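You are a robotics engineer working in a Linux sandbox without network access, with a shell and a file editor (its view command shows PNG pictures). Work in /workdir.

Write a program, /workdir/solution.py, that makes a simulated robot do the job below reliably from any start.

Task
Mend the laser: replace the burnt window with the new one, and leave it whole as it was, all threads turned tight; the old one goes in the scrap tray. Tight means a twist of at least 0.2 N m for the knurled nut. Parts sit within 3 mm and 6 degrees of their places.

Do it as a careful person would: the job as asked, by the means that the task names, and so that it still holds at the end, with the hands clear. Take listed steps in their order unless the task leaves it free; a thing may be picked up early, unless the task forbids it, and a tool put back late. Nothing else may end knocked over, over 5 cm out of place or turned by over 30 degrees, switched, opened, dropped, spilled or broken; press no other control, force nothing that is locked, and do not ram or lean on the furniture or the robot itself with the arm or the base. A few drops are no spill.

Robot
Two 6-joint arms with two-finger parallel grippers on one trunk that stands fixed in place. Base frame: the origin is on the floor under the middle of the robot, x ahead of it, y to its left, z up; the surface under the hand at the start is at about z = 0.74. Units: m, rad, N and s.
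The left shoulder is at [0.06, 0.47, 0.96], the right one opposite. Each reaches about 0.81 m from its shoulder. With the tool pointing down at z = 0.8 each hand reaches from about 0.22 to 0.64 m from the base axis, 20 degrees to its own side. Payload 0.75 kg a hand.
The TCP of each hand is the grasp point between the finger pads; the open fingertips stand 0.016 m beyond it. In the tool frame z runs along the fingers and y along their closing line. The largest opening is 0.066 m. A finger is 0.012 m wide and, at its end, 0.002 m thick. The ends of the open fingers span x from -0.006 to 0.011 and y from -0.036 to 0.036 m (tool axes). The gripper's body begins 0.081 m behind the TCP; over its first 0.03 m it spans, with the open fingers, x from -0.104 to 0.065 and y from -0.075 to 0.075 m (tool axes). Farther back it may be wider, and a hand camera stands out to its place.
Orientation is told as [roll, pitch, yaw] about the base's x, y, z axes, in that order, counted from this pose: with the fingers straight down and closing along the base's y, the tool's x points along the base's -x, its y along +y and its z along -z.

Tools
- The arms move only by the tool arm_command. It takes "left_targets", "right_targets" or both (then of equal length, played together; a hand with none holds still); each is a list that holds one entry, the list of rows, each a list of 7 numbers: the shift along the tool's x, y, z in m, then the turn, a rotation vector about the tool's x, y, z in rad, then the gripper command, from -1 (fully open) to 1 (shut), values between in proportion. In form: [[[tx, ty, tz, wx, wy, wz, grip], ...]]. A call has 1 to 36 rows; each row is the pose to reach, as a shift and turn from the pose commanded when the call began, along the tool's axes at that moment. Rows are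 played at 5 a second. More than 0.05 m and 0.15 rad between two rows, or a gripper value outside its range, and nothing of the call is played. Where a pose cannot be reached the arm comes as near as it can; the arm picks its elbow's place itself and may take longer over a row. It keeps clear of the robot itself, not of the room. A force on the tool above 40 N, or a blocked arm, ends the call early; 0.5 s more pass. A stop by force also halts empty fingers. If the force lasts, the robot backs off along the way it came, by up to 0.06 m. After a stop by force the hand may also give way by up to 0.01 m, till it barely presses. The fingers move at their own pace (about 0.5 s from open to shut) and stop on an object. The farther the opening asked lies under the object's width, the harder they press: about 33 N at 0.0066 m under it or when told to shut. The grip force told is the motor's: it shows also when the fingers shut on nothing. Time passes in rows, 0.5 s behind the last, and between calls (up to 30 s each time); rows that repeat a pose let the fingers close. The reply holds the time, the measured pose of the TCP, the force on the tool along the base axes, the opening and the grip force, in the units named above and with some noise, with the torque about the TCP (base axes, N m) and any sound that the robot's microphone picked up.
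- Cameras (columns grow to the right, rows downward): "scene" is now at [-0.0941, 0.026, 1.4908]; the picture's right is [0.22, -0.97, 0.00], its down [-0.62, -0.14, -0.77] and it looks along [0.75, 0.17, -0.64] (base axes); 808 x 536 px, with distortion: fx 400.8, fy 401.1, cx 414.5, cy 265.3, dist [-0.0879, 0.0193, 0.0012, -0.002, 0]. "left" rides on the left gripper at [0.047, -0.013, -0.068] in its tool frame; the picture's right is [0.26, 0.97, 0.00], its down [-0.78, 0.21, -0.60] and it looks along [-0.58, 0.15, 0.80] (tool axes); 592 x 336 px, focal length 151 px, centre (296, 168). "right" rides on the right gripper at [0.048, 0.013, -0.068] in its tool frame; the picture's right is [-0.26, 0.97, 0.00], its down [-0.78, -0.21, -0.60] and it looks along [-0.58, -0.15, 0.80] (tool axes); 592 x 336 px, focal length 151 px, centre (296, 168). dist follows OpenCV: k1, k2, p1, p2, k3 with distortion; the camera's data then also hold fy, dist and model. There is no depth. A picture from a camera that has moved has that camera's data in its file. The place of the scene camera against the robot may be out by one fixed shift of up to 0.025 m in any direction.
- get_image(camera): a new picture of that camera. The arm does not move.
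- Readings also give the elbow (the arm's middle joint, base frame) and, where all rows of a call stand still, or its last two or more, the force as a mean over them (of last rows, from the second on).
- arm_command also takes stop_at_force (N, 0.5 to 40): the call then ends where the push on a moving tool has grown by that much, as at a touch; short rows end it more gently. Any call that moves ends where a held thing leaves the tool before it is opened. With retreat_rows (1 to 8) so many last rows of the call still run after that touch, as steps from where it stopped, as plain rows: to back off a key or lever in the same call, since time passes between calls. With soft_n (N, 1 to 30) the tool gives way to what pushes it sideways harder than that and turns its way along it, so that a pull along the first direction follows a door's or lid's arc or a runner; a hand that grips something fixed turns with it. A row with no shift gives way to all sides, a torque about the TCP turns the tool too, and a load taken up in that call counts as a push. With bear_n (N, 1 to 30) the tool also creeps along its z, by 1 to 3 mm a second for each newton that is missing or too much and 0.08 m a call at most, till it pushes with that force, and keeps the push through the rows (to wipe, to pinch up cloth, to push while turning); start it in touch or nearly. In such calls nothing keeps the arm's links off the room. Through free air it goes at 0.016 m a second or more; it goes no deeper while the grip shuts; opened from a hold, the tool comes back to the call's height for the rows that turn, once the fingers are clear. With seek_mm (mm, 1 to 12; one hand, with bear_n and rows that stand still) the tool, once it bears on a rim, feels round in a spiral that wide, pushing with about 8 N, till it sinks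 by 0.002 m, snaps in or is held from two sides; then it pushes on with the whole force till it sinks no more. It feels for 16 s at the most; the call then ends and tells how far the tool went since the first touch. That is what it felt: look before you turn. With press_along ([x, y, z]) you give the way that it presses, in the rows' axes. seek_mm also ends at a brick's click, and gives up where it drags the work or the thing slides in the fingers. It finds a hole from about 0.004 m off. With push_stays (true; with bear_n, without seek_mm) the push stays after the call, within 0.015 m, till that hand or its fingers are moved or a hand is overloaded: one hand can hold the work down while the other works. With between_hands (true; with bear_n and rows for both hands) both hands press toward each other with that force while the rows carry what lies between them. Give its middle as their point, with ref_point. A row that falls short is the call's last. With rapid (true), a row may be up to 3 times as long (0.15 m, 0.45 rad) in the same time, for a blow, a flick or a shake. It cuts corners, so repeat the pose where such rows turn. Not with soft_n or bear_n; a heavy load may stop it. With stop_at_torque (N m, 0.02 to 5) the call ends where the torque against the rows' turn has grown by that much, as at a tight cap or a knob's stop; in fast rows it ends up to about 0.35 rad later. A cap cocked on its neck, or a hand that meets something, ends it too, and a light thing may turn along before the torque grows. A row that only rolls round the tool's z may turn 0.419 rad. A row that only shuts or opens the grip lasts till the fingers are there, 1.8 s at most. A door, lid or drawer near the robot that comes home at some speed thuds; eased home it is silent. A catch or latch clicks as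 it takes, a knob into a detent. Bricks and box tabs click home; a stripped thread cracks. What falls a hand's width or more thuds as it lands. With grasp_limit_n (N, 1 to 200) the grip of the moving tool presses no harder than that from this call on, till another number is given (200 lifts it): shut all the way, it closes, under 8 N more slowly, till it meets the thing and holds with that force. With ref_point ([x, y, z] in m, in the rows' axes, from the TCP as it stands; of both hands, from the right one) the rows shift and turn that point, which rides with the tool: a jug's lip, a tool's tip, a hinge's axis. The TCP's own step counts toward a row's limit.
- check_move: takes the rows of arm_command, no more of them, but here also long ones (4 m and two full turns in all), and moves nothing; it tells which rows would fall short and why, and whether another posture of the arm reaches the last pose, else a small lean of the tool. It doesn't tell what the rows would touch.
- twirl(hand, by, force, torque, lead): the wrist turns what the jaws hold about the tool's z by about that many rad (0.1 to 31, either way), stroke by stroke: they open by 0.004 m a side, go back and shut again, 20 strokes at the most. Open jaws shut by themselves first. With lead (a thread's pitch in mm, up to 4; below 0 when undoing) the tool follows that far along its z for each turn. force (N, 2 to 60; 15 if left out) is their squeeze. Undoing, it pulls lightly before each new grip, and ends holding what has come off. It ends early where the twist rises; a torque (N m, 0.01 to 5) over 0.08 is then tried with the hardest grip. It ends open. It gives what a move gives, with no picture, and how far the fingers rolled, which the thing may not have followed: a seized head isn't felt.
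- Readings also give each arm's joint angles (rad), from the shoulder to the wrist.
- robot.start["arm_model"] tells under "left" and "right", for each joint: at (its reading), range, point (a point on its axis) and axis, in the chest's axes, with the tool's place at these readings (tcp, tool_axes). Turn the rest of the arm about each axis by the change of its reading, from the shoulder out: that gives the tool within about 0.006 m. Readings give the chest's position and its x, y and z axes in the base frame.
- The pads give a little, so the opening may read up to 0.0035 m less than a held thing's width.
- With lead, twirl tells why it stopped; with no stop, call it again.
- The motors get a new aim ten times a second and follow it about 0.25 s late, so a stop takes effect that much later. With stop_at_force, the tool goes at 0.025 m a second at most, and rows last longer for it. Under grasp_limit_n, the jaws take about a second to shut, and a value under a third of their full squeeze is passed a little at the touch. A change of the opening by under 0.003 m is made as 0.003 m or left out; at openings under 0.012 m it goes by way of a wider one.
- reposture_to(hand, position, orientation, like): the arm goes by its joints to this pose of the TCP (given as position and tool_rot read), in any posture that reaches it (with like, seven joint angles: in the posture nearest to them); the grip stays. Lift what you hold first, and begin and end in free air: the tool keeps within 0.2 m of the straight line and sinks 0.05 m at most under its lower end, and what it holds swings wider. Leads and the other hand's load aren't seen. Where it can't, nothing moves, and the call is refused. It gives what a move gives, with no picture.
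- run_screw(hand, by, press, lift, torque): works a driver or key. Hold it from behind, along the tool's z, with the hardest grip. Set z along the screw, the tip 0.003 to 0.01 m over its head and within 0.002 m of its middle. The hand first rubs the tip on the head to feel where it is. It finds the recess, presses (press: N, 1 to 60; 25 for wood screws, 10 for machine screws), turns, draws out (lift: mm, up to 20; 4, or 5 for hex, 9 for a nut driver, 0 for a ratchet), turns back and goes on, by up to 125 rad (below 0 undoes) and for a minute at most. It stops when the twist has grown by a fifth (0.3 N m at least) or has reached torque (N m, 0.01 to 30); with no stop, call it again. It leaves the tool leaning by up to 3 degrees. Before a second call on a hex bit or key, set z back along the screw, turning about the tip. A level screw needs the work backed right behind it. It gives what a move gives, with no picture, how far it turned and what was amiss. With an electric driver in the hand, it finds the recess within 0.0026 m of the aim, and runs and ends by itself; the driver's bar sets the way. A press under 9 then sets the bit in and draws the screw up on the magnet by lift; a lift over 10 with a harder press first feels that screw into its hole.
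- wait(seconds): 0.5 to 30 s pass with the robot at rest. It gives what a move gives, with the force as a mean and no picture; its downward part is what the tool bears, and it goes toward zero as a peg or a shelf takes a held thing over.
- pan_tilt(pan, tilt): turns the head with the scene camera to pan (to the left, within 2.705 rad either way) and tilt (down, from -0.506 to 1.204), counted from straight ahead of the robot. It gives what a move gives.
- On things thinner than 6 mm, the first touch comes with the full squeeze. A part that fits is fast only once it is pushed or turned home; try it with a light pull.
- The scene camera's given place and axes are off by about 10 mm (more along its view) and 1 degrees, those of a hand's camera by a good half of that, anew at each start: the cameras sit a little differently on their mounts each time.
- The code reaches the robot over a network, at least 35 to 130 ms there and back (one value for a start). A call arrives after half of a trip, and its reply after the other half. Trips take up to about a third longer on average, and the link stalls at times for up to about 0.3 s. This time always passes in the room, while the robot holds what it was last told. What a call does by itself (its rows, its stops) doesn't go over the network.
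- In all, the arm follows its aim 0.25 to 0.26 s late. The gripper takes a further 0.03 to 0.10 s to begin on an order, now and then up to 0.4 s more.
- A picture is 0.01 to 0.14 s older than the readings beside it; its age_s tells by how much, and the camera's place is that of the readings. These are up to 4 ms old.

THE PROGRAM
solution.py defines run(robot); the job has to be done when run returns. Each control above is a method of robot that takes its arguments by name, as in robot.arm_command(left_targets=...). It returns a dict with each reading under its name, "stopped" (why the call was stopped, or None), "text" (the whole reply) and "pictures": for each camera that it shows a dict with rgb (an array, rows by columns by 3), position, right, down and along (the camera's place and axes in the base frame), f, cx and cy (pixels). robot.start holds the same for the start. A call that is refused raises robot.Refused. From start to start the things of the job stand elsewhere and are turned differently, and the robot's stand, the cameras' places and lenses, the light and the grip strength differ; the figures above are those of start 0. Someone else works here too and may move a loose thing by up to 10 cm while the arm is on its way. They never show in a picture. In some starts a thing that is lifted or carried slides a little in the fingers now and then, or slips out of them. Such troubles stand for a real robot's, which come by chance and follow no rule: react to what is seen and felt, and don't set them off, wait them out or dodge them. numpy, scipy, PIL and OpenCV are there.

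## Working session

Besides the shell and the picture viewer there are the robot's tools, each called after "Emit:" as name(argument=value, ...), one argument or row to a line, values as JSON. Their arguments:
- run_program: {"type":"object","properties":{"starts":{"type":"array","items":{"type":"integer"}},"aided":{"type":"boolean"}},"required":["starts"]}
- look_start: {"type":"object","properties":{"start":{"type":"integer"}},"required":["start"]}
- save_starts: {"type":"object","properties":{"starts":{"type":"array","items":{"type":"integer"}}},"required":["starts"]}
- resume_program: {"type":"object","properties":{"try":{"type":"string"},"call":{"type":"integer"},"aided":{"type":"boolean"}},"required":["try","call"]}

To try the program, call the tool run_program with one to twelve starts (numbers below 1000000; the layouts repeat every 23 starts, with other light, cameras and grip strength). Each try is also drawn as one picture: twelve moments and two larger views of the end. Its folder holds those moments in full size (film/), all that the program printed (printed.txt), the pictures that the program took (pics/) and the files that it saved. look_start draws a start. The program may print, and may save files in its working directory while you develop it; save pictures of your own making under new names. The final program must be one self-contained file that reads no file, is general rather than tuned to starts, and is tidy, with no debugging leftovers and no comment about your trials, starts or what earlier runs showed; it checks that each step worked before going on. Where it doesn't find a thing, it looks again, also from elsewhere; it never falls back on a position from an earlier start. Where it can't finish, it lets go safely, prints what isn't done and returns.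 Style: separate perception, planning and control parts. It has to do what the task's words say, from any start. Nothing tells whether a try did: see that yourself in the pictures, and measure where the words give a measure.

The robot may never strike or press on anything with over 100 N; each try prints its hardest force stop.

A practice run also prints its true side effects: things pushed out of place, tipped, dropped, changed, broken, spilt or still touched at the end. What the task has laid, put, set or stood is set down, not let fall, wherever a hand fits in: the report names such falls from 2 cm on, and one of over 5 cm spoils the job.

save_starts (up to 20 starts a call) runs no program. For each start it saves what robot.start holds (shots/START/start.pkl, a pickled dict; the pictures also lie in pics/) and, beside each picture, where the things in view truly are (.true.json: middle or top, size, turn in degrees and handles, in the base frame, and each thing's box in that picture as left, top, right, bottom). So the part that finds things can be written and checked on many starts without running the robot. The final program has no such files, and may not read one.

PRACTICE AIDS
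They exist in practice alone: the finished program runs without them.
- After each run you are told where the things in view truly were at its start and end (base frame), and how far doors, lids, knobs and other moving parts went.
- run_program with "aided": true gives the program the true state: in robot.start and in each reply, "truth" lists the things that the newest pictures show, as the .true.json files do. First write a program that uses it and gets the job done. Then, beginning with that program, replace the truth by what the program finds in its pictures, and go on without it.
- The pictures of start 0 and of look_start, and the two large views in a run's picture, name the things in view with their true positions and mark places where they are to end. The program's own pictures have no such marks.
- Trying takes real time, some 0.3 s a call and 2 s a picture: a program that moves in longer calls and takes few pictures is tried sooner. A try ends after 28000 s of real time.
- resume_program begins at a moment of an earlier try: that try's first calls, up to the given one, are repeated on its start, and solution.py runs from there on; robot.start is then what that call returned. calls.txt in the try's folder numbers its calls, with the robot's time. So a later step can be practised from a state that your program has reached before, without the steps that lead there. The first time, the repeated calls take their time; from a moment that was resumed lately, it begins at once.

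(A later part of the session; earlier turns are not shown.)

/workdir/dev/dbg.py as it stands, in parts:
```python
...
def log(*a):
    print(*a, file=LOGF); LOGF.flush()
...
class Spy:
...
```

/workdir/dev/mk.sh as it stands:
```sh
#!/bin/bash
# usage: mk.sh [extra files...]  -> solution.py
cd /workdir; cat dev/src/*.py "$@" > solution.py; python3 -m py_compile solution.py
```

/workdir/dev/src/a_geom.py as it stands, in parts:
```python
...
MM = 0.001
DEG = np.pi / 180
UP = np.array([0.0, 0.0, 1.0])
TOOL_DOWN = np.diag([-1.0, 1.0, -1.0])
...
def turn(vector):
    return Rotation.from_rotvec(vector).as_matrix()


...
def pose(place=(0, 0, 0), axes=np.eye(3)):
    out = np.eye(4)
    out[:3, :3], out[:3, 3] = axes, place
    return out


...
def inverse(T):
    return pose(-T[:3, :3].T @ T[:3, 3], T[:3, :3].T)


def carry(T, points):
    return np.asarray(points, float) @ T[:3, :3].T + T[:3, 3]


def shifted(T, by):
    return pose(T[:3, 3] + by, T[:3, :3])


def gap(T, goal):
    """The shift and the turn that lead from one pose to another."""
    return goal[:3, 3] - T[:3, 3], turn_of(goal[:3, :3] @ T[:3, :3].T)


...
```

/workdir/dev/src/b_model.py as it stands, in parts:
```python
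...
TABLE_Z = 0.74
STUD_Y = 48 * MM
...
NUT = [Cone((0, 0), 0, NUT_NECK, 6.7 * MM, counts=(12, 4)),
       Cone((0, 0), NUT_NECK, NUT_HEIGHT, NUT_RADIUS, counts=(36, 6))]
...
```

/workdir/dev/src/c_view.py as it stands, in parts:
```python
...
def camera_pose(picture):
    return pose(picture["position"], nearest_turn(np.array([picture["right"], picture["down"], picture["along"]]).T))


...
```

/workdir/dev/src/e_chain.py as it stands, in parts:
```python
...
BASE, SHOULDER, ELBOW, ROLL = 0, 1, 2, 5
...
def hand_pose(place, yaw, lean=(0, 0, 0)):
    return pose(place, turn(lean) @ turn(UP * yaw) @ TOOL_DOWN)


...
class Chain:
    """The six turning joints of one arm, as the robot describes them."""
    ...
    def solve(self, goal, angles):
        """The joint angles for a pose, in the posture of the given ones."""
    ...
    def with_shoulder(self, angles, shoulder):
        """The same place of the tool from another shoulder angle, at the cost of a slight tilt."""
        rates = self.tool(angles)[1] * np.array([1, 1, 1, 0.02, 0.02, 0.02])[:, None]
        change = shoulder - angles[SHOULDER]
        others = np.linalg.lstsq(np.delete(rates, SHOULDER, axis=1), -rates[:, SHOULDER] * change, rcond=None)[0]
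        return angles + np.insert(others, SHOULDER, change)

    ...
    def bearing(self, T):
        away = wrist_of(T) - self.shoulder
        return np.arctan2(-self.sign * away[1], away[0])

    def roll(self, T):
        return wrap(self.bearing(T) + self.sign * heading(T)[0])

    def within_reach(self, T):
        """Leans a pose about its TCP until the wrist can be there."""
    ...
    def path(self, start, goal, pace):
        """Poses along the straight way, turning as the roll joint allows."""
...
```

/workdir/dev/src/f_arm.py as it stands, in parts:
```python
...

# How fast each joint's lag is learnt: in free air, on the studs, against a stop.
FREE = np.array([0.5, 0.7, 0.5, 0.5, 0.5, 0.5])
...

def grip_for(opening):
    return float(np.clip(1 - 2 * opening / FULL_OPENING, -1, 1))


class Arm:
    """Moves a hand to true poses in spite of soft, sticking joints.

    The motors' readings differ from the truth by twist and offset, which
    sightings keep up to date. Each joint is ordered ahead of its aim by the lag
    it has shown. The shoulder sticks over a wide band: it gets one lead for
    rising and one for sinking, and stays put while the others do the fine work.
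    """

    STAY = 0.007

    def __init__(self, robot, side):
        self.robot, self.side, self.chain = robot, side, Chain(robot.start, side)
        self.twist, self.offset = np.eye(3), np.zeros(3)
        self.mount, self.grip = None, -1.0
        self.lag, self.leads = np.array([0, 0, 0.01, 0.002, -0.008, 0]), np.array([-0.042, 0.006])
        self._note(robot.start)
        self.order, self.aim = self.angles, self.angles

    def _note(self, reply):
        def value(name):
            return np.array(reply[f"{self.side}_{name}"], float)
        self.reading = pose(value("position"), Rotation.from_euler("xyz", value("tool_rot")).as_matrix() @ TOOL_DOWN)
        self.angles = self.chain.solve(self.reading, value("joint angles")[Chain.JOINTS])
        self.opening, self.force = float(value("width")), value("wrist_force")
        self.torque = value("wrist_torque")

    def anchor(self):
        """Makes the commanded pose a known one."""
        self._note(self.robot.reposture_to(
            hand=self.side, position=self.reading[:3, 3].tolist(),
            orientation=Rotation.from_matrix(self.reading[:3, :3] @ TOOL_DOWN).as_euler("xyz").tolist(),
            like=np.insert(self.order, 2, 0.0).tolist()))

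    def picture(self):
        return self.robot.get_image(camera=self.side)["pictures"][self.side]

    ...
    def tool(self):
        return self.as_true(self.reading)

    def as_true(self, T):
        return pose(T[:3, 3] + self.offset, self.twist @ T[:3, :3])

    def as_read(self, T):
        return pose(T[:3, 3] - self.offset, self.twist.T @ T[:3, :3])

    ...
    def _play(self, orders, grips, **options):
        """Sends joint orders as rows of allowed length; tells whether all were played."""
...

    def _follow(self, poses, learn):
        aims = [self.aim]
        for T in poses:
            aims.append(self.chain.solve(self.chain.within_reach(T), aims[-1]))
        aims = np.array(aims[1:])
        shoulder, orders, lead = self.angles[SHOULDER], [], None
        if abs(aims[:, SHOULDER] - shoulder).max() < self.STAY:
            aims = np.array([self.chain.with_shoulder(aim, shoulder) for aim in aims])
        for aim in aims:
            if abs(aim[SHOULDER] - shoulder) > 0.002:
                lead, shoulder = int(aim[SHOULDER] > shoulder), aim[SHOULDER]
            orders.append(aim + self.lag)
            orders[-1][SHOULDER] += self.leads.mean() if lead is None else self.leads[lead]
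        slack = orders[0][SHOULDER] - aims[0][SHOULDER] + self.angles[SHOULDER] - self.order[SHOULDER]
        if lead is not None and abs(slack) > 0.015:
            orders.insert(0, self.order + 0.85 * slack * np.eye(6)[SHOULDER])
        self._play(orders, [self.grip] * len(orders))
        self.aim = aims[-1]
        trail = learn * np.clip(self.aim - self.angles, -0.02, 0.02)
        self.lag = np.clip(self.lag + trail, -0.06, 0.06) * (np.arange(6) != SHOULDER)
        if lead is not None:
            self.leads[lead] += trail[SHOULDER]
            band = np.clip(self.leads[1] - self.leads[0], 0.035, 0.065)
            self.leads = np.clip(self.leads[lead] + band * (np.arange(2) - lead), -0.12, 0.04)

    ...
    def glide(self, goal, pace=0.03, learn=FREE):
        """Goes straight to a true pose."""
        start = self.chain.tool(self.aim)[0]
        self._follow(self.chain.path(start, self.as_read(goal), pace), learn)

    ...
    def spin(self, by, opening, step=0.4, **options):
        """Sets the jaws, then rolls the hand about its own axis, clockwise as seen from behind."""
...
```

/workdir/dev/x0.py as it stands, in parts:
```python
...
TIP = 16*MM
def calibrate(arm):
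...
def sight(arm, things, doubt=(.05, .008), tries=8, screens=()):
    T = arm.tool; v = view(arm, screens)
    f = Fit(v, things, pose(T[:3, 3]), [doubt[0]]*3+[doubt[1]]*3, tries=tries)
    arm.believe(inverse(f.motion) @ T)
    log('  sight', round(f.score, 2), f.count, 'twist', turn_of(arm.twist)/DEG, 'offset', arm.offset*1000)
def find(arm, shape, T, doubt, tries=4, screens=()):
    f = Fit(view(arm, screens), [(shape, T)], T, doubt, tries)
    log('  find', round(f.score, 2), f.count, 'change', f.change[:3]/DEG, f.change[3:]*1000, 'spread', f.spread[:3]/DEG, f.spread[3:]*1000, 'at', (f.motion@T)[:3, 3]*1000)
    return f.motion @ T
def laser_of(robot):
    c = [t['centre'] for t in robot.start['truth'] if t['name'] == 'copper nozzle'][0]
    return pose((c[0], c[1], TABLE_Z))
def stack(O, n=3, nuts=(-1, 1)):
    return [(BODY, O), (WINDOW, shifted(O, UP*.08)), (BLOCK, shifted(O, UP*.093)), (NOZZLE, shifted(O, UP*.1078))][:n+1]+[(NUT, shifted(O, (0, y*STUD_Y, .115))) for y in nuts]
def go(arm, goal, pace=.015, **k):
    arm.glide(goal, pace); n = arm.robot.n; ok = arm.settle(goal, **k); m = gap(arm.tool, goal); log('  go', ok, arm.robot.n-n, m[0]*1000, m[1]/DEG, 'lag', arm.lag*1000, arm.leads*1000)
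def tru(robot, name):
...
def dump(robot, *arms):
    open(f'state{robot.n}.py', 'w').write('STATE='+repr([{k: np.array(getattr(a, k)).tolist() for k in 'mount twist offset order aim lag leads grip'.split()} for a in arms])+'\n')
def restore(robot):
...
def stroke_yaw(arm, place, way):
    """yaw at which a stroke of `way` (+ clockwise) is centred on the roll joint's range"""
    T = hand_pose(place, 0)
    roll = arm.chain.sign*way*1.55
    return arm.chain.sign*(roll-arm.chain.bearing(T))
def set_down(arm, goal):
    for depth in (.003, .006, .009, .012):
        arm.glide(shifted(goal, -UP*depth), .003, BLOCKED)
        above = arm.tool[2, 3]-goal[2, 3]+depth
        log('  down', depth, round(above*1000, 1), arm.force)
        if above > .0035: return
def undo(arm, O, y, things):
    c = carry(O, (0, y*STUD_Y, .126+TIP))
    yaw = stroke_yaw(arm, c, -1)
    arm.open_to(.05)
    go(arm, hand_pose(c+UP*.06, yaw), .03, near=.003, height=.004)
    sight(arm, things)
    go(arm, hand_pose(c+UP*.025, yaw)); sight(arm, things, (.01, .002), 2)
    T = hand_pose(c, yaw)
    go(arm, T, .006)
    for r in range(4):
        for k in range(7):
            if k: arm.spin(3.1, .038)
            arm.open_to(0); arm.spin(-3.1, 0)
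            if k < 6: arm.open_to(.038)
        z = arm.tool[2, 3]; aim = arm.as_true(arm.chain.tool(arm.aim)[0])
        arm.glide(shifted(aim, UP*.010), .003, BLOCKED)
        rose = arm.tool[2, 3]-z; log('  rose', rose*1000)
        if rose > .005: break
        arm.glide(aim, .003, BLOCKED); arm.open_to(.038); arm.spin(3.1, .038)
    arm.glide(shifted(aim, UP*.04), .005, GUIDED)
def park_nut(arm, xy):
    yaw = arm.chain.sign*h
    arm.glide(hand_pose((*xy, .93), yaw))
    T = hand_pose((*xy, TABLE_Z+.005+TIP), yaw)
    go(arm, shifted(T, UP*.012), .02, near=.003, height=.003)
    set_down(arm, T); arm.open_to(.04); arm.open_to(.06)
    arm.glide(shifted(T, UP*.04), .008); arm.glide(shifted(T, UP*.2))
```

```bash
cd /workdir; grep -v "^#" runs/019_start0/log.txt | python3 -c "
import sys,re
for l in sys.stdin:
    m=re.findall(r'\[([^\]]*)\]',l)
    if len(m)==3:
        c,d,q=[[round(float(x)) for x in s.split()] for s in m]
        print(l.split()[0],c[1:3],'dev',d,'q',q[1:3])
"
```

```text
mid [-25, -9] dev [0, 24, 6, -2, 2, 0] q [0, -4]
wait [-25, -9] dev [-1, 25, 5, 0, 2, -1] q [0, -5]
wait [-25, -9] dev [0, 25, 3, 0, 3, -1] q [0, -7]
wait [-25, -9] dev [0, 26, 0, 0, 5, -1] q [1, -9]
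wait [-25, -9] dev [0, 24, 5, 0, 1, 0] q [-1, -4]
wait [-25, -9] dev [0, 24, 3, 0, 2, 0] q [-1, -6]
noop [-25, -9] dev [0, 25, 2, 0, 3, 0] q [0, -8]
noop [-25, -9] dev [0, 25, 2, 0, 3, 0] q [0, -8]
noop [-25, -9] dev [0, 26, 0, 0, 4, 0] q [1, -9]
noop [-25, -9] dev [0, 26, 0, 0, 4, 0] q [1, -9]
noop [-25, -9] dev [0, 25, 1, 0, 4, 0] q [0, -9]
spin [-25, -9] dev [0, 26, 4, 0, 0, 3] q [1, -5]
spin [-25, -9] dev [0, 26, -5, -1, 9, -13] q [1, -14]
spin [-25, -9] dev [0, 25, -4, 0, 7, 8] q [0, -13]
spin [-25, -9] dev [0, 28, -3, 0, 10, -13] q [3, -13]
spin [-25, -9] dev [0, 25, 7, -2, 0, 10] q [0, -2]
spin [-25, -9] dev [0, 27, 9, -2, -4, -4] q [2, 0]
j1 [-13, -9] dev [0, 16, -5, 0, 8, 9] q [3, -14]
j1 [-10, -9] dev [0, 11, 0, 1, 2, 5] q [1, -9]
j1 [-7, -9] dev [0, 8, 10, 2, -6, 5] q [2, 1]
j1 [-4, -9] dev [0, 7, 9, 1, -8, 5] q [3, 0]
j1 [-1, -9] dev [0, 4, 10, 2, -7, -2] q [3, 1]
j1 [2, -9] dev [0, 0, 14, 2, -9, -2] q [2, 5]
j1 [5, -9] dev [0, 14, -3, 2, 8, -2] q [19, -13]
j1 [8, -9] dev [0, 10, 2, 3, 2, -2] q [18, -8]
j1 [11, -9] dev [0, 7, 3, 2, -2, -2] q [18, -7]
j1 [14, -9] dev [-1, 8, 9, 3, -3, -2] q [22, 0]
j1 [17, -9] dev [-1, 13, -1, -2, 6, -3] q [30, -10]
j1 [20, -9] dev [-1, 10, 0, -2, 5, -3] q [30, -10]
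j1 [-41, -9] dev [0, 62, 0, -1, 4, -2] q [21, -9]
j1 [-45, -9] dev [0, 54, 3, -1, -2, -3] q [9, -7]
j1 [-49, -9] dev [0, 58, 1, -2, 2, -2] q [10, -8]
j1 [-53, -9] dev [0, 61, -2, -2, 7, -2] q [8, -12]
j1 [-57, -9] dev [-1, 64, -12, -1, 15, -2] q [7, -21]
j1 [-61, -9] dev [0, 58, -6, -2, 4, -2] q [-3, -16]
j1 [-65, -9] dev [0, 61, -8, -1, 7, -2] q [-4, -18]
j1 [-69, -9] dev [0, 52, 4, -1, 0, -2] q [-16, -5]
j1 [-25, -9] dev [-1, 8, 18, 2, -9, -2] q [-17, 8]
j2 [-25, -6] dev [-1, 8, 20, -1, -12, -3] q [-17, 14]
j2 [-25, -3] dev [-1, 10, 7, 0, 3, -3] q [-15, 4]
j2 [-25, 0] dev [-1, 11, 4, 0, 2, -3] q [-14, 3]
j2 [-25, 3] dev [-1, 13, 10, 0, -3, -2] q [-12, 12]
j2 [-25, 6] dev [0, 11, 19, -1, -12, -2] q [-14, 24]
j2 [-25, 3] dev [0, 12, 20, -1, -9, -2] q [-12, 22]
j2 [-25, 0] dev [0, 12, 8, 0, 1, -3] q [-12, 7]
j2 [-25, -3] dev [-1, 16, -7, 1, 12, -3] q [-9, -11]
j2 [-25, -6] dev [-1, 16, 2, -1, 2, -3] q [-9, -4]
j2 [-25, -9] dev [-1, 18, 14, 0, -3, -2] q [-7, 5]
j2 [-25, -12] dev [-1, 18, 6, 0, 3, -2] q [-7, -6]
j2 [-25, -15] dev [0, 21, -8, -1, 12, -2] q [-4, -23]
j2 [-25, -18] dev [0, 21, -5, -1, 12, -2] q [-4, -23]
j2 [-25, -9] dev [-1, 19, 13, 0, -8, -3] q [-6, 4]
```

```bash
cd /workdir; cat > dev/x1.py <<'EOF'
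def run(robot):
    robot = Spy(robot)
    L, R = Arm(robot, 'left'), Arm(robot, 'right')
    L.anchor(); R.anchor()
    R.glide(hand_pose((0.30, -0.36, 1.0), 0))
    a = L
    T = hand_pose((.33, -.04, .88), -2.3)
    go(a, T, .03)
    base = a.order.copy(); base[1] = a.angles[1]+a.leads.mean(); q0 = a.angles.copy()
    a._play([base]*2, [-1]*2)
    a._note(robot.wait(seconds=5))
    mount = inverse(a.reading) @ camera_pose(a.picture())
    def record(tag, n):
        out = []
        for k in range(n):
            r = robot._r.get_image(camera='left'); p = r['pictures']['left']
            q = a.chain.solve(camera_pose(p) @ inverse(mount), a.angles)
            out.append([r.get('time_s', 0), *((q-a.order)*1000)])
        log('  ', tag, [k for k in r], [k for k in p]); log(np.array(out).T.round(2).tolist())
    record('rest', 14)
    a._play([base+.009*np.eye(6)[2]], [-1]); record('step', 30)
    a.spin(3.1, .066); record('spin', 30)
EOF
dev/mk.sh dev/dbg.py dev/x0.py dev/x1.py
```

```text
(no output)
```

Emit:
run_program(
  starts=[0],
  aided=true,
)

```text
start 0: the program ran to its end; ended at 32 s after 88 calls; force stops 0; side effects: none; picture: runs/020_start0/film.png
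truly, at the start (base frame, m): new window middle [0.55, -0.143, 0.746], turned 44.0 degrees; air jet block middle [0.443, 0.01, 0.84], turned -90.0 degrees; copper nozzle middle [0.443, 0.01, 0.865], turned -90.0 degrees; knurled nut middle [0.443, 0.058, 0.868], turned -90.0 degrees; knurled nut middle [0.443, -0.038, 0.868], turned -90.0 degrees; burnt window middle [0.443, 0.01, 0.826], turned -90.0 degrees; scrap tray top [0.448, 0.28, 0.744], turned -90.0 degrees; clean pad middle [0.428, -0.24, 0.742], turned -90.0 degrees; scrap tray middle [0.448, 0.28, 0.755], turned -90.0 degrees
truly, at the end (base frame, m): new window middle [0.55, -0.143, 0.746], turned 44.0 degrees; air jet block middle [0.443, 0.01, 0.84], turned -90.0 degrees; copper nozzle middle [0.443, 0.01, 0.865], turned -90.0 degrees; knurled nut middle [0.443, 0.058, 0.868], turned -90.0 degrees; burnt window middle [0.443, 0.01, 0.826], turned -90.0 degrees; clean pad middle [0.428, -0.24, 0.742], turned -90.0 degrees; scrap tray middle [0.448, 0.28, 0.755], turned -90.0 degrees; leaflet middle [0.751, 0.091, 0.873], turned -86.0 degrees
```

```bash
cd /workdir; grep -v "^#" runs/020_start0/log.txt | python3 -c "
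import sys,re
for l in sys.stdin:
    if l.startswith('[['):
        d=eval(l); print('t',d[0][0],d[0][-1])
        for j in (2,3,5,6): print(j-1,[round(x) for x in d[j]])
    else: print(l[:200].strip())
"; tail -5 runs/020_start0/calls.txt; sed -n 8,16p runs/020_start0/calls.txt
```

```text
go True 5 [ 0.7 -0.1  0.6] [-0.3 -0.1 -0.2] lag [ 1.  -0.  -8.9  1.3  1.6  0.4] [-52.8   1.8]
rest ['stopped', 'text', 'taken', 'truth', 'pictures'] ['position', 'right', 'down', 'along', 'f', 'cx', 'cy', 'age_s', 'rgb']
t 0.0 0.0
1 [25, 25, 25, 25, 25, 25, 25, 25, 25, 25, 25, 25, 24, 24]
2 [6, 6, 6, 7, 6, 6, 6, 6, 7, 7, 7, 7, 6, 7]
4 [-1, -1, -1, -1, -1, -1, -1, -1, -1, -1, -1, -1, -1, -1]
5 [0, 0, 0, 0, 0, 0, 0, 0, 0, 0, 0, 0, 0, 0]
step ['stopped', 'text', 'taken', 'truth', 'pictures'] ['position', 'right', 'down', 'along', 'f', 'cx', 'cy', 'age_s', 'rgb']
t 0.0 0.0
1 [26, 26, 26, 26, 26, 26, 26, 26, 26, 26, 26, 26, 26, 26, 26, 26, 26, 26, 26, 26, 26, 26, 26, 26, 26, 26, 26, 26, 26, 26]
2 [15, 15, 15, 15, 15, 15, 15, 15, 15, 15, 16, 16, 16, 16, 16, 16, 16, 16, 16, 15, 15, 15, 15, 15, 15, 15, 15, 15, 15, 16]
4 [-6, -6, -6, -6, -6, -6, -6, -6, -6, -6, -6, -6, -6, -6, -6, -6, -6, -6, -6, -6, -6, -6, -6, -6, -6, -6, -6, -6, -6, -6]
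5 [1, 1, 1, 1, 1, 1, 1, 1, 1, 1, 1, 1, 1, 1, 1, 1, 1, 1, 1, 1, 1, 1, 1, 1, 1, 1, 1, 1, 1, 1]
spin ['stopped', 'text', 'taken', 'truth', 'pictures'] ['position', 'right', 'down', 'along', 'f', 'cx', 'cy', 'age_s', 'rgb']
t 0.0 0.0
1 [34, 34, 34, 34, 34, 33, 33, 33, 33, 33, 33, 34, 34, 34, 34, 34, 34, 34, 34, 34, 34, 34, 34, 34, 34, 34, 33, 33, 33, 33]
2 [-1, -1, -1, -1, -1, -1, -1, -1, -1, -1, -1, -2, -2, -2, -2, -2, -2, -2, -2, -2, -3, -3, -3, -3, -3, -3, -2, -2, -2, -2]
4 [4, 4, 4, 4, 4, 4, 4, 4, 4, 4, 4, 5, 5, 5, 5, 5, 5, 5, 5, 5, 5, 5, 5, 5, 5, 5, 5, 5, 4, 4]
5 [5, 5, 5, 5, 5, 5, 5, 5, 5, 5, 5, 5, 5, 5, 5, 5, 5, 5, 5, 5, 5, 5, 5, 5, 5, 5, 5, 5, 5, 5]
84 31.8 s get_image
85 32.0 s get_image
86 32.1 s get_image
87 32.2 s get_image
88 32.3 s get_image
8 12.0 s arm_command
9 12.8 s arm_command
10 13.9 s arm_command
11 19.5 s wait
12 19.6 s get_image
13 19.8 s get_image
14 19.9 s get_image
15 20.0 s get_image
16 20.1 s get_image
```

```bash
cd /workdir; cat > /tmp/k2.py <<'EOF'
exec(open('/tmp/k.py').read().split("print(L.points")[0])
import re
lines=open('/workdir/runs/019_start0/log.txt').read().split('\n')
def arr(s): return np.array([float(x) for x in s.split()])
for a,b in zip(lines,lines[1:]):
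    if a.startswith('#') and 'dev' in b:
        p=arr(re.search(r' p\[([^\]]*)',a)[1])/1000; r=np.radians(arr(re.search(r' r\[([^\]]*)',a)[1])); F=arr(re.search(r' F\[([^\]]*)',a)[1]); Tq=arr(re.search(r' T\[([^\]]*)',a)[1])/100
        T=pose(p,Rotation.from_euler('xyz',r).as_matrix()@TOOL_DOWN)
        q=L.solve(T,np.array([L.bearing(T),.6,1.2,0,1.3,L.roll(T)])); J=L.tool(q)[1]
        tau=J.T@np.r_[F,Tq]
        c,d,qq=[arr(s) for s in re.findall(r'\[([^\]]*)\]',b)]
        print(b.split()[0],c[1:3].round().astype(int),'dev',d[[1,2,4]].round().astype(int),'q',qq[1:3].round().astype(int),'tau',tau[[1,2,4]].round(1).tolist(),'z',round(p[2]*1000-880,1))
EOF
python3 /tmp/k2.py
```

```text
mid [-25  -9] dev [24  6  2] q [ 0 -4] tau [3.3, 4.4, 3.1] z 1.8
wait [-25  -9] dev [25  5  2] q [ 0 -5] tau [3.0, 4.0, 2.8] z 2.0
wait [-25  -9] dev [25  3  3] q [ 0 -7] tau [2.4, 3.4, 2.5] z 2.2
wait [-25  -9] dev [26  0  5] q [ 1 -9] tau [2.0, 3.0, 2.3] z 2.5
wait [-25  -9] dev [24  5  1] q [-1 -4] tau [2.0, 2.7, 1.9] z 2.6
wait [-25  -9] dev [24  3  2] q [-1 -6] tau [1.2, 2.2, 1.8] z 2.7
noop [-25  -9] dev [25  2  3] q [ 0 -8] tau [1.8, 2.3, 1.6] z 2.8
noop [-25  -9] dev [25  2  3] q [ 0 -8] tau [1.2, 1.9, 1.5] z 2.9
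noop [-25  -9] dev [26  0  4] q [ 1 -9] tau [1.2, 1.8, 1.3] z 2.9
noop [-25  -9] dev [26  0  4] q [ 1 -9] tau [0.9, 1.6, 1.3] z 3.0
noop [-25  -9] dev [25  1  4] q [ 0 -9] tau [0.6, 1.1, 0.9] z 3.0
spin [-25  -9] dev [26  4  0] q [ 1 -5] tau [2.4, 3.3, 2.4] z 1.4
spin [-25  -9] dev [26 -5  9] q [  1 -14] tau [3.4, 4.9, 3.8] z 3.9
spin [-25  -9] dev [25 -4  7] q [  0 -13] tau [-0.5, -0.8, -0.6] z 4.3
spin [-25  -9] dev [28 -3 10] q [  3 -13] tau [3.0, 4.3, 3.2] z 2.7
spin [-25  -9] dev [25  7  0] q [ 0 -2] tau [3.4, 4.3, 2.9] z 1.0
spin [-25  -9] dev [27  9 -4] q [2 0] tau [1.0, 1.4, 1.0] z -0.5
j1 [-13  -9] dev [16 -5  8] q [  3 -14] tau [3.2, 5.8, 4.9] z 2.7
j1 [-10  -9] dev [11  0  2] q [ 1 -9] tau [-2.9, -2.3, -0.8] z 2.9
j1 [-7 -9] dev [ 8 10 -6] q [2 1] tau [-2.6, -2.4, -1.1] z -0.7
j1 [-4 -9] dev [ 7  9 -8] q [3 0] tau [-2.2, -2.0, -0.9] z -1.2
j1 [-1 -9] dev [ 4 10 -7] q [3 1] tau [0.9, 2.4, 2.2] z -1.6
j1 [ 2 -9] dev [ 0 14 -9] q [2 5] tau [-2.3, -1.7, -0.5] z -2.2
j1 [ 5 -9] dev [14 -3  8] q [ 19 -13] tau [1.1, 3.2, 3.3] z -6.6
j1 [ 8 -9] dev [10  2  2] q [18 -8] tau [-1.5, -1.0, -0.1] z -7.6
j1 [11 -9] dev [ 7  3 -2] q [18 -7] tau [-2.7, -1.7, -0.2] z -7.8
j1 [14 -9] dev [ 8  9 -3] q [22  0] tau [2.9, 5.5, 4.7] z -12.3
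j1 [17 -9] dev [13 -1  6] q [ 30 -10] tau [2.9, 5.8, 5.1] z -14.0
j1 [20 -9] dev [10  0  5] q [ 30 -10] tau [1.0, 2.9, 3.0] z -14.1
j1 [-41  -9] dev [62  0  4] q [21 -9] tau [2.3, 0.4, -1.2] z -8.6
j1 [-45  -9] dev [54  3 -2] q [ 9 -7] tau [-2.3, -6.0, -5.8] z -2.7
j1 [-49  -9] dev [58  1  2] q [10 -8] tau [2.3, -0.2, -1.9] z -2.5
j1 [-53  -9] dev [61 -2  7] q [  8 -12] tau [1.3, -1.4, -2.6] z -0.5
j1 [-57  -9] dev [ 64 -12  15] q [  7 -21] tau [3.6, 1.9, -0.1] z 2.9
j1 [-61  -9] dev [58 -6  4] q [ -3 -16] tau [-1.5, -4.8, -4.9] z 6.7
j1 [-65  -9] dev [61 -8  7] q [ -4 -18] tau [-2.1, -5.6, -5.5] z 8.3
j1 [-69  -9] dev [52  4  0] q [-16  -5] tau [-1.8, -5.9, -5.9] z 11.6
j1 [-25  -9] dev [ 8 18 -9] q [-17   8] tau [-2.7, -2.9, -1.7] z 7.9
j2 [-25  -6] dev [  8  20 -12] q [-17  14] tau [-1.2, -0.7, -0.1] z 6.3
j2 [-25  -3] dev [10  7  3] q [-15   4] tau [3.2, 5.9, 5.0] z 8.0
j2 [-25   0] dev [11  4  2] q [-14   3] tau [-2.2, -1.3, -0.1] z 7.3
j2 [-25   3] dev [13 10 -3] q [-12  12] tau [-3.1, -3.2, -1.7] z 3.7
j2 [-25   6] dev [ 11  19 -12] q [-14  24] tau [-2.3, -2.9, -1.9] z 1.1
j2 [-25   3] dev [12 20 -9] q [-12  22] tau [2.6, 3.8, 2.8] z 1.0
j2 [-25   0] dev [12  8  1] q [-12   7] tau [2.9, 5.4, 4.6] z 5.5
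j2 [-25  -3] dev [16 -7 12] q [ -9 -11] tau [2.9, 5.8, 5.1] z 8.8
j2 [-25  -6] dev [16  2  2] q [-9 -4] tau [-1.6, -2.0, -1.3] z 6.8
j2 [-25  -9] dev [18 14 -3] q [-7  5] tau [2.8, 4.5, 3.5] z 2.9
j2 [-25 -12] dev [18  6  3] q [-7 -6] tau [2.3, 4.7, 4.1] z 6.2
j2 [-25 -15] dev [21 -8 12] q [ -4 -23] tau [-0.7, 0.5, 1.2] z 9.6
j2 [-25 -18] dev [21 -5 12] q [ -4 -23] tau [2.7, 4.6, 3.8] z 9.6
j2 [-25  -9] dev [19 13 -8] q [-6  4] tau [-2.3, -3.6, -2.8] z 2.9
```

```bash
cd /workdir; cat > dev/x1.py <<'EOF'
def run(robot):
    robot = Spy(robot)
    L, R = Arm(robot, 'left'), Arm(robot, 'right')
    L.anchor(); R.anchor()
    R.glide(hand_pose((0.30, -0.36, 1.0), 0))
    a = L
    for place in ((.33, -.04, .88), (.33, .2, .80)):
        T = hand_pose(place, -2.3)
        go(a, T, .03)
        base = a.order.copy(); base[1] = a.angles[1]+a.leads.mean(); q0 = a.angles.copy()
        a._play([base]*6, [-1]*6)
        e = np.eye(6)[2]*.001
        def raw(): return np.array(robot.last['left_joint angles'])[Chain.JOINTS]
        def series(tag, f, n):
            out = []
            for k in range(n):
                f(k); out.append(((a.angles-a.order)*1000)[[1, 2, 4]].round().astype(int).tolist()+[round(a.force[2])])
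            log('  ', tag, out)
        series('step+noops', lambda k: a._play([base+9*e], [-1]), 9)
        series('back+waits', lambda k: a._note(robot.wait(seconds=.5)) if k else a._play([base], [-1]), 9)
        seq = [3, 6, 9, 12, 9, 6, 3, 0, -3, -6, -3, 0]
        series('1row', lambda k: a._play([base+seq[k]*e], [-1]), 12)
        series('3hold', lambda k: a._play([base+seq[k]*e]*3, [-1]*3), 12)
        series('8hold', lambda k: a._play([base+seq[k]*e]*8, [-1]*8), 12)
        series('ramp5', lambda k: a._play([a.order+(base+seq[k]*e-a.order)*i/5 for i in range(1, 6)], [-1]*5), 12)
EOF
dev/mk.sh dev/dbg.py dev/x0.py dev/x1.py
```

```text
(no output)
```

Emit:
run_program(
  starts=[0],
  aided=true,
)

```text
start 0: the program ran to its end; ended at 200 s after 148 calls; force stops 0; side effects: none; picture: runs/021_start0/film.png
truly, at the start (base frame, m): new window middle [0.55, -0.143, 0.746], turned 44.0 degrees; air jet block middle [0.443, 0.01, 0.84], turned -90.0 degrees; copper nozzle middle [0.443, 0.01, 0.865], turned -90.0 degrees; knurled nut middle [0.443, 0.058, 0.868], turned -90.0 degrees; knurled nut middle [0.443, -0.038, 0.868], turned -90.0 degrees; burnt window middle [0.443, 0.01, 0.826], turned -90.0 degrees; scrap tray top [0.448, 0.28, 0.744], turned -90.0 degrees; clean pad middle [0.428, -0.24, 0.742], turned -90.0 degrees; scrap tray middle [0.448, 0.28, 0.755], turned -90.0 degrees
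truly, at the end (base frame, m): new window middle [0.55, -0.143, 0.746], turned 44.0 degrees; air jet block middle [0.443, 0.01, 0.84], turned -90.0 degrees; copper nozzle middle [0.443, 0.01, 0.865], turned -90.0 degrees; knurled nut middle [0.443, 0.058, 0.868], turned -90.0 degrees; knurled nut middle [0.443, -0.038, 0.868], turned -90.0 degrees; burnt window middle [0.443, 0.01, 0.826], turned -90.0 degrees; scrap tray top [0.448, 0.28, 0.744], turned -90.0 degrees; scrap tray middle [0.448, 0.28, 0.755], turned -90.0 degrees; clean pad middle [0.428, -0.24, 0.742], turned -90.0 degrees; leaflet middle [0.751, 0.091, 0.873], turned -86.0 degrees
```

```bash
cd /workdir; grep -v "^#" runs/021_start0/log.txt | sed 's/, /,/g'
```

```text
  go True 5 [ 0.7 -0.1  0.6] [-0.3 -0.1 -0.2] lag [ 1.  -0.  -8.9  1.3  1.6  0.4] [-52.8   1.8]
   step+noops [[25,26,-14,-2],[25,25,-11,-3],[26,24,-9,-4],[25,24,-11,-4],[25,23,-10,-3],[25,23,-11,-3],[26,21,-9,-3],[26,19,-8,-2],[26,19,-8,-3]]
   back+waits [[25,22,-5,-4],[24,23,-6,-4],[25,20,-4,-3],[23,21,-6,-4],[23,20,-5,-3],[26,14,-2,-3],[27,12,-1,-2],[25,15,-4,-2],[24,15,-4,-3]]
   1row [[25,14,-7,1],[24,19,-10,1],[22,11,-4,-2],[22,8,-4,1],[24,-1,5,-4],[23,-5,10,1],[22,0,6,3],[24,-8,11,1],[22,3,4,0],[25,-9,13,2],[23,3,1,4],[22,3,-1,1]]
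   3hold [[25,9,-6,-2],[26,1,0,-1],[23,13,-8,-1],[25,7,-4,0],[23,13,-5,-2],[23,3,3,-2],[24,4,4,-2],[25,8,-2,2],[25,4,2,-4],[24,9,-4,2],[25,16,-7,-3],[25,17,-8,2]]
   8hold [[24,14,-6,2],[24,18,-8,2],[23,13,-2,1],[24,8,-1,1],[22,14,-4,-2],[24,0,5,-1],[23,-4,6,3],[23,-1,6,-3],[23,-4,9,-1],[24,-4,8,-2],[25,0,3,3],[23,13,-6,2]]
   ramp5 [[24,8,-1,-3],[24,7,-4,3],[23,17,-7,0],[25,18,-11,2],[25,20,-10,-2],[19,9,-2,-2],[22,-7,11,0],[23,0,3,3],[22,4,4,-3],[20,4,2,-1],[21,4,0,3],[23,5,-2,2]]
  go True 4 [ 0.3 -0.7  0.8] [-0.   0.2  0. ] lag [-0.8  0.  -1.9  3.6  4.4 -3. ] [-42.9   2.1]
   step+noops [[20,2,-4,-1],[21,1,-2,-1],[20,1,-2,-2],[20,2,-2,-2],[20,2,-3,-2],[19,3,-3,-2],[19,4,-3,-2],[19,4,-3,-2],[20,3,-1,-2]]
   back+waits [[19,11,0,-2],[19,10,1,-2],[19,10,0,-2],[19,9,1,-2],[18,10,-1,-2],[18,9,-1,-1],[18,9,-2,-1],[18,8,-2,-1],[18,8,-1,-1]]
   1row [[17,5,-1,-2],[17,3,-1,0],[17,1,-1,0],[18,1,-3,-1],[18,5,-3,-2],[18,7,-3,-2],[18,9,2,-2],[18,8,5,0],[17,5,3,0],[18,5,1,-1],[17,3,-2,0],[17,0,-2,-1]]
   3hold [[17,-1,-1,-1],[17,0,0,-2],[18,2,0,-2],[18,-1,0,-1],[17,3,-1,-1],[17,6,-1,-3],[17,4,8,-1],[17,6,4,0],[17,9,2,-1],[16,12,1,-1],[16,8,-2,-2],[16,5,-2,0]]
   8hold [[16,5,-6,0],[16,3,-4,-2],[16,2,-3,0],[16,6,-9,0],[16,8,-9,-1],[16,9,-3,-1],[16,10,-1,-1],[15,9,1,0],[16,6,2,-1],[16,3,6,0],[17,-1,7,1],[16,-3,6,1]]
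   ramp5 [[16,1,-2,0],[16,2,-4,0],[16,-1,-3,0],[16,1,-4,1],[16,3,-2,0],[16,7,0,-2],[15,6,2,-1],[16,6,1,1],[15,10,-2,-2],[15,8,0,-2],[15,4,1,0],[16,0,2,1]]
```

```bash
cd /workdir
python3 - <<'EOF'
s=open('/workdir/dev/src/f_arm.py').read()
a=s.index("# How fast each joint's lag"); b=s.index("def grip_for")
s=s[:a]+'''# How fast each joint's lead is learnt: in free air, on the studs, against a stop.
FREE = np.array([0.5, 0.7, 0.35, 0.4, 0.35, 0.4])
GUIDED = np.array([0.0, 0.7, 0.3, 0.0, 0.0, 0.0])
BLOCKED = np.zeros(6)


'''+s[b:]
s=s.replace('''    sightings keep up to date. Each joint is ordered ahead of its aim by the lag
    it has shown. The shoulder sticks over a wide band: it gets one lead for
    rising and one for sinking, and stays put while the others do the fine work.
    """

    STAY = 0.007
''','''    sightings keep up to date. A joint is ordered past its aim by the sag it has
    shown and, when it has to move, by its play as well. The shoulder can only
    move in jumps, so it stays put while the other joints do the fine work.
    """

    PLAY = np.array([0.0015, 0.022, 0.003, 0.003, 0.003, 0.006])
    SMALLEST = np.array([0.0006, 0.003, 0.002, 0.002, 0.002, 0.003])
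''')
s=s.replace("self.lag, self.leads = np.array([0, 0, 0.01, 0.002, -0.008, 0]), np.array([-0.042, 0.006])","self.sag, self.play = np.array([0, -0.022, 0, 0, 0, 0]), self.PLAY.copy()")
a=s.index("    def _follow(");
s=s[:a]+'''    def _follow(self, poses, learn, stay):
        aims = [self.aim]
        for T in poses:
            aims.append(self.chain.solve(self.chain.within_reach(T), aims[-1]))
        aims, before = np.array(aims[1:]), self.angles
        if abs(aims[:, SHOULDER] - before[SHOULDER]).max() < stay:
            aims = np.array([self.chain.with_shoulder(aim, before[SHOULDER]) for aim in aims])
        orders, reached, ways = [], before, np.zeros(6)
        for aim in aims:
            moves = abs(aim - reached) > self.SMALLEST
            ways, reached = np.where(moves, np.sign(aim - reached), ways), np.where(moves, aim, reached)
            orders.append(aim + self.sag + ways * self.play)
        slack = (orders[0] - aims[0] + before - self.order)[SHOULDER]
        if abs(slack) > 0.015:
            orders.insert(0, self.order + slack * np.eye(6)[SHOULDER])
        self._play(orders, [self.grip] * len(orders))
        self.aim = aims[-1]
        trail = learn * np.clip(self.aim - self.angles, -0.02, 0.02)
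        trail[SHOULDER] *= abs(ways[SHOULDER])
        self.sag = np.clip(self.sag + trail * (1 - 0.25 * abs(ways)), -0.08, 0.05)
        self.play = np.clip(self.play + 0.25 * trail * ways, 0.7 * self.PLAY, 1.4 * self.PLAY)

    def _holding(self):
        """The present order, with the shoulder in the middle of its play."""
        order = self.order.copy()
        order[SHOULDER] = self.angles[SHOULDER] + self.sag[SHOULDER]
        return order

    # ---- moves

    def glide(self, goal, pace=0.03, learn=FREE, stay=0.011):
        """Goes straight to a true pose; the shoulder stays if it would turn by less than stay."""
        start = self.chain.tool(self.aim)[0]
        self._follow(self.chain.path(start, self.as_read(goal), pace), learn, stay)

    def settle(self, goal, near=1.0 * MM, height=1.5 * MM, level=1.4 * DEG, rounds=8):
        """Repeats the aim until the readings show the hand there."""
        goal = self.as_true(self.chain.within_reach(self.as_read(goal)))
        for left in range(rounds, -1, -1):
            shift, spin = gap(self.tool, goal)
            if np.linalg.norm(shift[:2]) < near and abs(shift[2]) < height and np.linalg.norm(spin) < level:
                return True
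            if left:
                self.glide(goal, pace=0.01)
        return False

    def open_to(self, opening, **options):
        self._play([self._holding()] * 2, [grip_for(opening)] * 2, **options)

    def spin(self, by, step=0.4, **options):
        """Rolls the hand about its own axis, clockwise as seen from behind."""
        count = int(abs(by) / step) + 1
        change = -self.chain.sign * by * np.eye(6)[ROLL]
        self.aim = self.aim + change
        orders = [self._holding() + change * i / count for i in range(count + 1)]
        return self._play(orders, [self.grip] * len(orders), **options)


'''
open('/workdir/dev/src/f_arm.py','w').write(s)
s=open('/workdir/dev/x0.py').read()
s=s.replace("'lag', arm.lag*1000, arm.leads*1000","'sag', arm.sag*1000, arm.play*1000").replace("lag leads grip","sag play grip")
open('/workdir/dev/x0.py','w').write(s)
EOF
cat > dev/x1.py <<'EOF'
def run(robot):
    robot = Spy(robot)
    L, R = Arm(robot, 'left'), Arm(robot, 'right')
    L.anchor(); R.anchor()
    R.glide(hand_pose((0.30, -0.36, 1.0), 0))
    rng = np.random.default_rng(0); D = []
    f = L._follow
    def follow(*a):
        b = L.angles; f(*a); D.append((b, L.aim, L.order, L.angles, L.sag, L.play))
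    L._follow = follow
    for c, yaw, lean in (((0.33, -0.06, 0.88), h, (-.25, 0, 0)), ((0.31, 0.25, 0.80), h, (-.25, 0, 0)), ((0.33, -0.02, 0.90), -h, (0, 0, 0))):
        T = hand_pose(c, yaw, lean); go(L, shifted(T, UP*.08), .03)
        for k in range(10):
            G = pose(T[:3, 3]+rng.uniform(-1, 1, 3)*.02, turn(rng.normal(size=3)*.02) @ T[:3, :3])
            go(L, G)
            G = shifted(G, -UP*.008); L.glide(G, .003, BLOCKED, .02); m = gap(L.tool, G); log('  step', m[0]*1000, m[1]/DEG)
        for dz in (.01, .02, .03, .04, .05, .04, .03, .02, .01, 0):
            L.glide(shifted(G, UP*dz), .003, GUIDED); m = gap(L.tool, shifted(G, UP*dz)); log('  lift', m[0]*1000, m[1]/DEG)
        L.glide(shifted(T, UP*.08))
    pickle.dump(D, open('D.pkl', 'wb'))
EOF
dev/mk.sh dev/dbg.py dev/x0.py dev/x1.py
cat > /tmp/an.py <<'EOF'
import sys,re,pickle,numpy as np
np.set_printoptions(precision=1,suppress=True,linewidth=200)
def arr(s): return np.array([float(x) for x in s.split()])
for d in sys.argv[1:]:
    L=open(d+'/log.txt').read().split('\n')
    print(d,'rounds',''.join(l.split()[2] if 'True' in l else 'X' for l in L if l.startswith('  go')))
    for tag in ('step','lift'):
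        E=np.array([np.concatenate([arr(s) for s in re.findall(r'\[([^\]]*)\]',l)]) for l in L if l.startswith('  '+tag)]).reshape(3,10,6)
        for e in E: print('  ',tag,'rms',np.sqrt((e**2).mean(0)),'maxxy',np.hypot(e[:,0],e[:,1]).max().round(1),'maxz',abs(e[:,2]).max())
    D=np.array(pickle.load(open(d+'/D.pkl','rb')))*1000
    mv=D[:,3]-D[:,0]; dev=D[:,2]-D[:,3]
    for j in range(6):
        p=mv[:,j]>3; n=mv[:,j]<-3
        print('   j',j,'+',dev[p,j].mean().round(1),dev[p,j].std().round(1),'-',dev[n,j].mean().round(1),dev[n,j].std().round(1),'play',D[-1,5,j].round(1))
EOF
```

```text
(no output)
```

Emit:
run_program(
  starts=[0,7],
  aided=true,
)

```text
start 0: the program ran to its end; ended at 228 s after 189 calls; force stops 0; side effects: none; picture: runs/022_start0/film.png
truly, at the start (base frame, m): new window middle [0.55, -0.143, 0.746], turned 44.0 degrees; air jet block middle [0.443, 0.01, 0.84], turned -90.0 degrees; copper nozzle middle [0.443, 0.01, 0.865], turned -90.0 degrees; knurled nut middle [0.443, 0.058, 0.868], turned -90.0 degrees; knurled nut middle [0.443, -0.038, 0.868], turned -90.0 degrees; burnt window middle [0.443, 0.01, 0.826], turned -90.0 degrees; scrap tray top [0.448, 0.28, 0.744], turned -90.0 degrees; clean pad middle [0.428, -0.24, 0.742], turned -90.0 degrees; scrap tray middle [0.448, 0.28, 0.755], turned -90.0 degrees
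truly, at the end (base frame, m): new window middle [0.55, -0.143, 0.746], turned 44.0 degrees; air jet block middle [0.443, 0.01, 0.84], turned -90.0 degrees; copper nozzle middle [0.443, 0.01, 0.865], turned -90.0 degrees; knurled nut middle [0.443, 0.058, 0.868], turned -90.0 degrees; knurled nut middle [0.443, -0.038, 0.868], turned -90.0 degrees; burnt window middle [0.443, 0.01, 0.826], turned -90.0 degrees; scrap tray top [0.448, 0.28, 0.744], turned -90.0 degrees; clean pad middle [0.428, -0.24, 0.742], turned -90.0 degrees; scrap tray middle [0.448, 0.28, 0.755], turned -90.0 degrees

start 7: the program ran to its end; ended at 212 s after 179 calls; force stops 0; side effects: none; picture: runs/022_start7/film.png
truly, at the start (base frame, m): new window middle [0.509, -0.223, 0.75], turned -152.0 degrees; air jet block middle [0.443, 0.01, 0.84], turned -90.0 degrees; copper nozzle middle [0.443, 0.01, 0.865], turned -90.0 degrees; knurled nut middle [0.443, 0.058, 0.868], turned -90.0 degrees; knurled nut middle [0.443, -0.038, 0.868], turned -90.0 degrees; burnt window middle [0.443, 0.01, 0.826], turned -90.0 degrees; scrap tray top [0.448, 0.28, 0.744], turned -90.0 degrees; scrap tray middle [0.448, 0.28, 0.755], turned -90.0 degrees; clean pad middle [0.523, -0.177, 0.742], turned -89.0 degrees
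truly, at the end (base frame, m): new window middle [0.509, -0.223, 0.75], turned -152.0 degrees; air jet block middle [0.443, 0.01, 0.84], turned -90.0 degrees; copper nozzle middle [0.443, 0.01, 0.865], turned -90.0 degrees; knurled nut middle [0.443, 0.058, 0.868], turned -90.0 degrees; knurled nut middle [0.443, -0.038, 0.868], turned -90.0 degrees; burnt window middle [0.443, 0.01, 0.826], turned -90.0 degrees; scrap tray top [0.448, 0.28, 0.744], turned -90.0 degrees; clean pad middle [0.523, -0.177, 0.742], turned -89.0 degrees; scrap tray middle [0.448, 0.28, 0.755], turned -90.0 degrees
```

```bash
cd /workdir; python3 /tmp/an.py runs/022_start*
```

```text
runs/022_start0 rounds 412412201141020534111166X1X612343
   step rms [0.8 1.  3.  0.5 0.3 0.1] maxxy 1.9 maxz 5.5
   step rms [1.  0.8 0.9 0.5 1.3 0.4] maxxy 2.7 maxz 1.6
   step rms [0.8 1.1 3.1 0.5 0.2 0.1] maxxy 2.1 maxz 5.3
   lift rms [0.6 0.7 1.8 0.3 0.2 0.1] maxxy 1.9 maxz 3.0
   lift rms [0.8 0.5 0.7 0.1 0.2 0.2] maxxy 1.8 maxz 1.3
   lift rms [0.3 0.7 1.6 0.1 0.1 0.1] maxxy 1.1 maxz 3.3
   j 0 + 3.3 2.0 - -0.8 2.4 play 1.8
   j 1 + -4.2 12.4 - -42.6 9.9 play 26.0
   j 2 + -2.1 9.1 - -15.0 12.0 play 4.2
   j 3 + 1.3 4.2 - -1.5 3.3 play 2.5
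   j 4 + 4.2 7.6 - -3.3 6.1 play 3.2
   j 5 + 4.6 3.8 - -1.1 5.9 play 4.4
runs/022_start7 rounds 370202010523033133X111X2461021222
   step rms [1.  1.1 4.  0.7 0.4 0.2] maxxy 2.4 maxz 5.7
   step rms [1.6 1.2 1.8 0.4 1.1 0.3] maxxy 4.3 maxz 2.9
   step rms [0.5 1.  2.2 0.4 0.2 0.1] maxxy 2.1 maxz 4.3
   lift rms [1.  0.7 2.6 0.3 0.3 0.2] maxxy 2.0 maxz 4.3
   lift rms [1.2 0.9 1.  0.1 0.1 0.1] maxxy 2.3 maxz 1.9
   lift rms [0.8 1.3 2.5 0.4 0.3 0.1] maxxy 2.2 maxz 5.2
   j 0 + 2.4 3.0 - -2.9 2.8 play 2.1
   j 1 + -8.9 13.0 - -41.3 14.2 play 19.2
   j 2 + 7.2 9.8 - -4.6 12.8 play 2.5
   j 3 + 6.1 4.6 - 0.0 4.5 play 2.3
   j 4 + -1.3 7.6 - -7.2 7.6 play 2.8
   j 5 + 1.7 5.6 - -6.7 5.9 play 4.5
```

```bash
cd /workdir; python3 - <<'EOF'
s=open('/workdir/dev/x0.py').read()
a=s.index("def undo(")
s=s[:a]+'''def undo(arm, O, y, things):
    c = carry(O, (0, y*STUD_Y, .127+TIP))
    yaw = stroke_yaw(arm, c, -1)
    arm.open_to(.05)
    go(arm, hand_pose(c+UP*.06, yaw), .03, near=.003, height=.004)
    sight(arm, things)
    go(arm, hand_pose(c+UP*.025, yaw)); sight(arm, things, (.01, .002), 2)
    T = hand_pose(c, yaw)
    go(arm, T, .006)
    for k in range(24):
        arm.open_to(0); arm.spin(-3.1)
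        if k >= 8:
            here = hand_pose((*c[:2], arm.tool[2, 3]), yaw+3.1)
            arm.glide(shifted(here, UP*.014), .004, BLOCKED, 0)
            rose = arm.tool[2, 3]-here[2, 3]; log('  rose', k, round(rose*1000, 1), round((here[2, 3]-c[2])*1000, 1), arm.opening)
            if rose > .006: break
            arm.glide(here, .005, BLOCKED, 0)
        arm.open_to(.038); arm.spin(3.1)
        arm.settle(shifted(T, UP*min(k+1, 10)*.0005), .002, .0025, rounds=4)
    arm.glide(shifted(here, UP*.045), .005, GUIDED)
    nut = find(arm, NUT, pose(carry(arm.tool, (0, 0, .016+.011))), [.02, .02, .001, .002, .002, .004])
    return inverse(arm.tool) @ nut
def park_nut(arm, xy, hold):
    yaw = arm.chain.sign*h
    arm.glide(hand_pose((*xy, .93), yaw))
    T = hand_pose((*xy, TABLE_Z+hold[2, 3]), yaw)
    go(arm, shifted(T, UP*.012), .02, near=.003, height=.003)
    set_down(arm, T); arm.open_to(.04); arm.open_to(.06)
    arm.glide(shifted(T, UP*.04), .008); arm.glide(shifted(T, UP*.2))
'''
open('/workdir/dev/x0.py','w').write(s)
EOF
cat > dev/x1.py <<'EOF'
def run(robot):
    robot = Spy(robot)
    L, R = Arm(robot, 'left'), Arm(robot, 'right')
    L.anchor(); R.anchor()
    O = laser_of(robot)
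    R.glide(hand_pose((0.30, -0.36, 1.0), 0)); calibrate(L); L.glide(hand_pose((0.30, 0.36, 1.0), 0)); calibrate(R)
    park_nut(R, (.32, -.14), undo(R, O, -1, stack(O))); R.glide(hand_pose((0.30, -0.36, 1.0), 0))
    park_nut(L, (.55, .17), undo(L, O, 1, stack(O, 3, (1,))))
    dump(robot, L, R)
    robot.get_image(camera='scene')
EOF
dev/mk.sh dev/dbg.py dev/x0.py dev/x1.py
```

```text
(no output)
```

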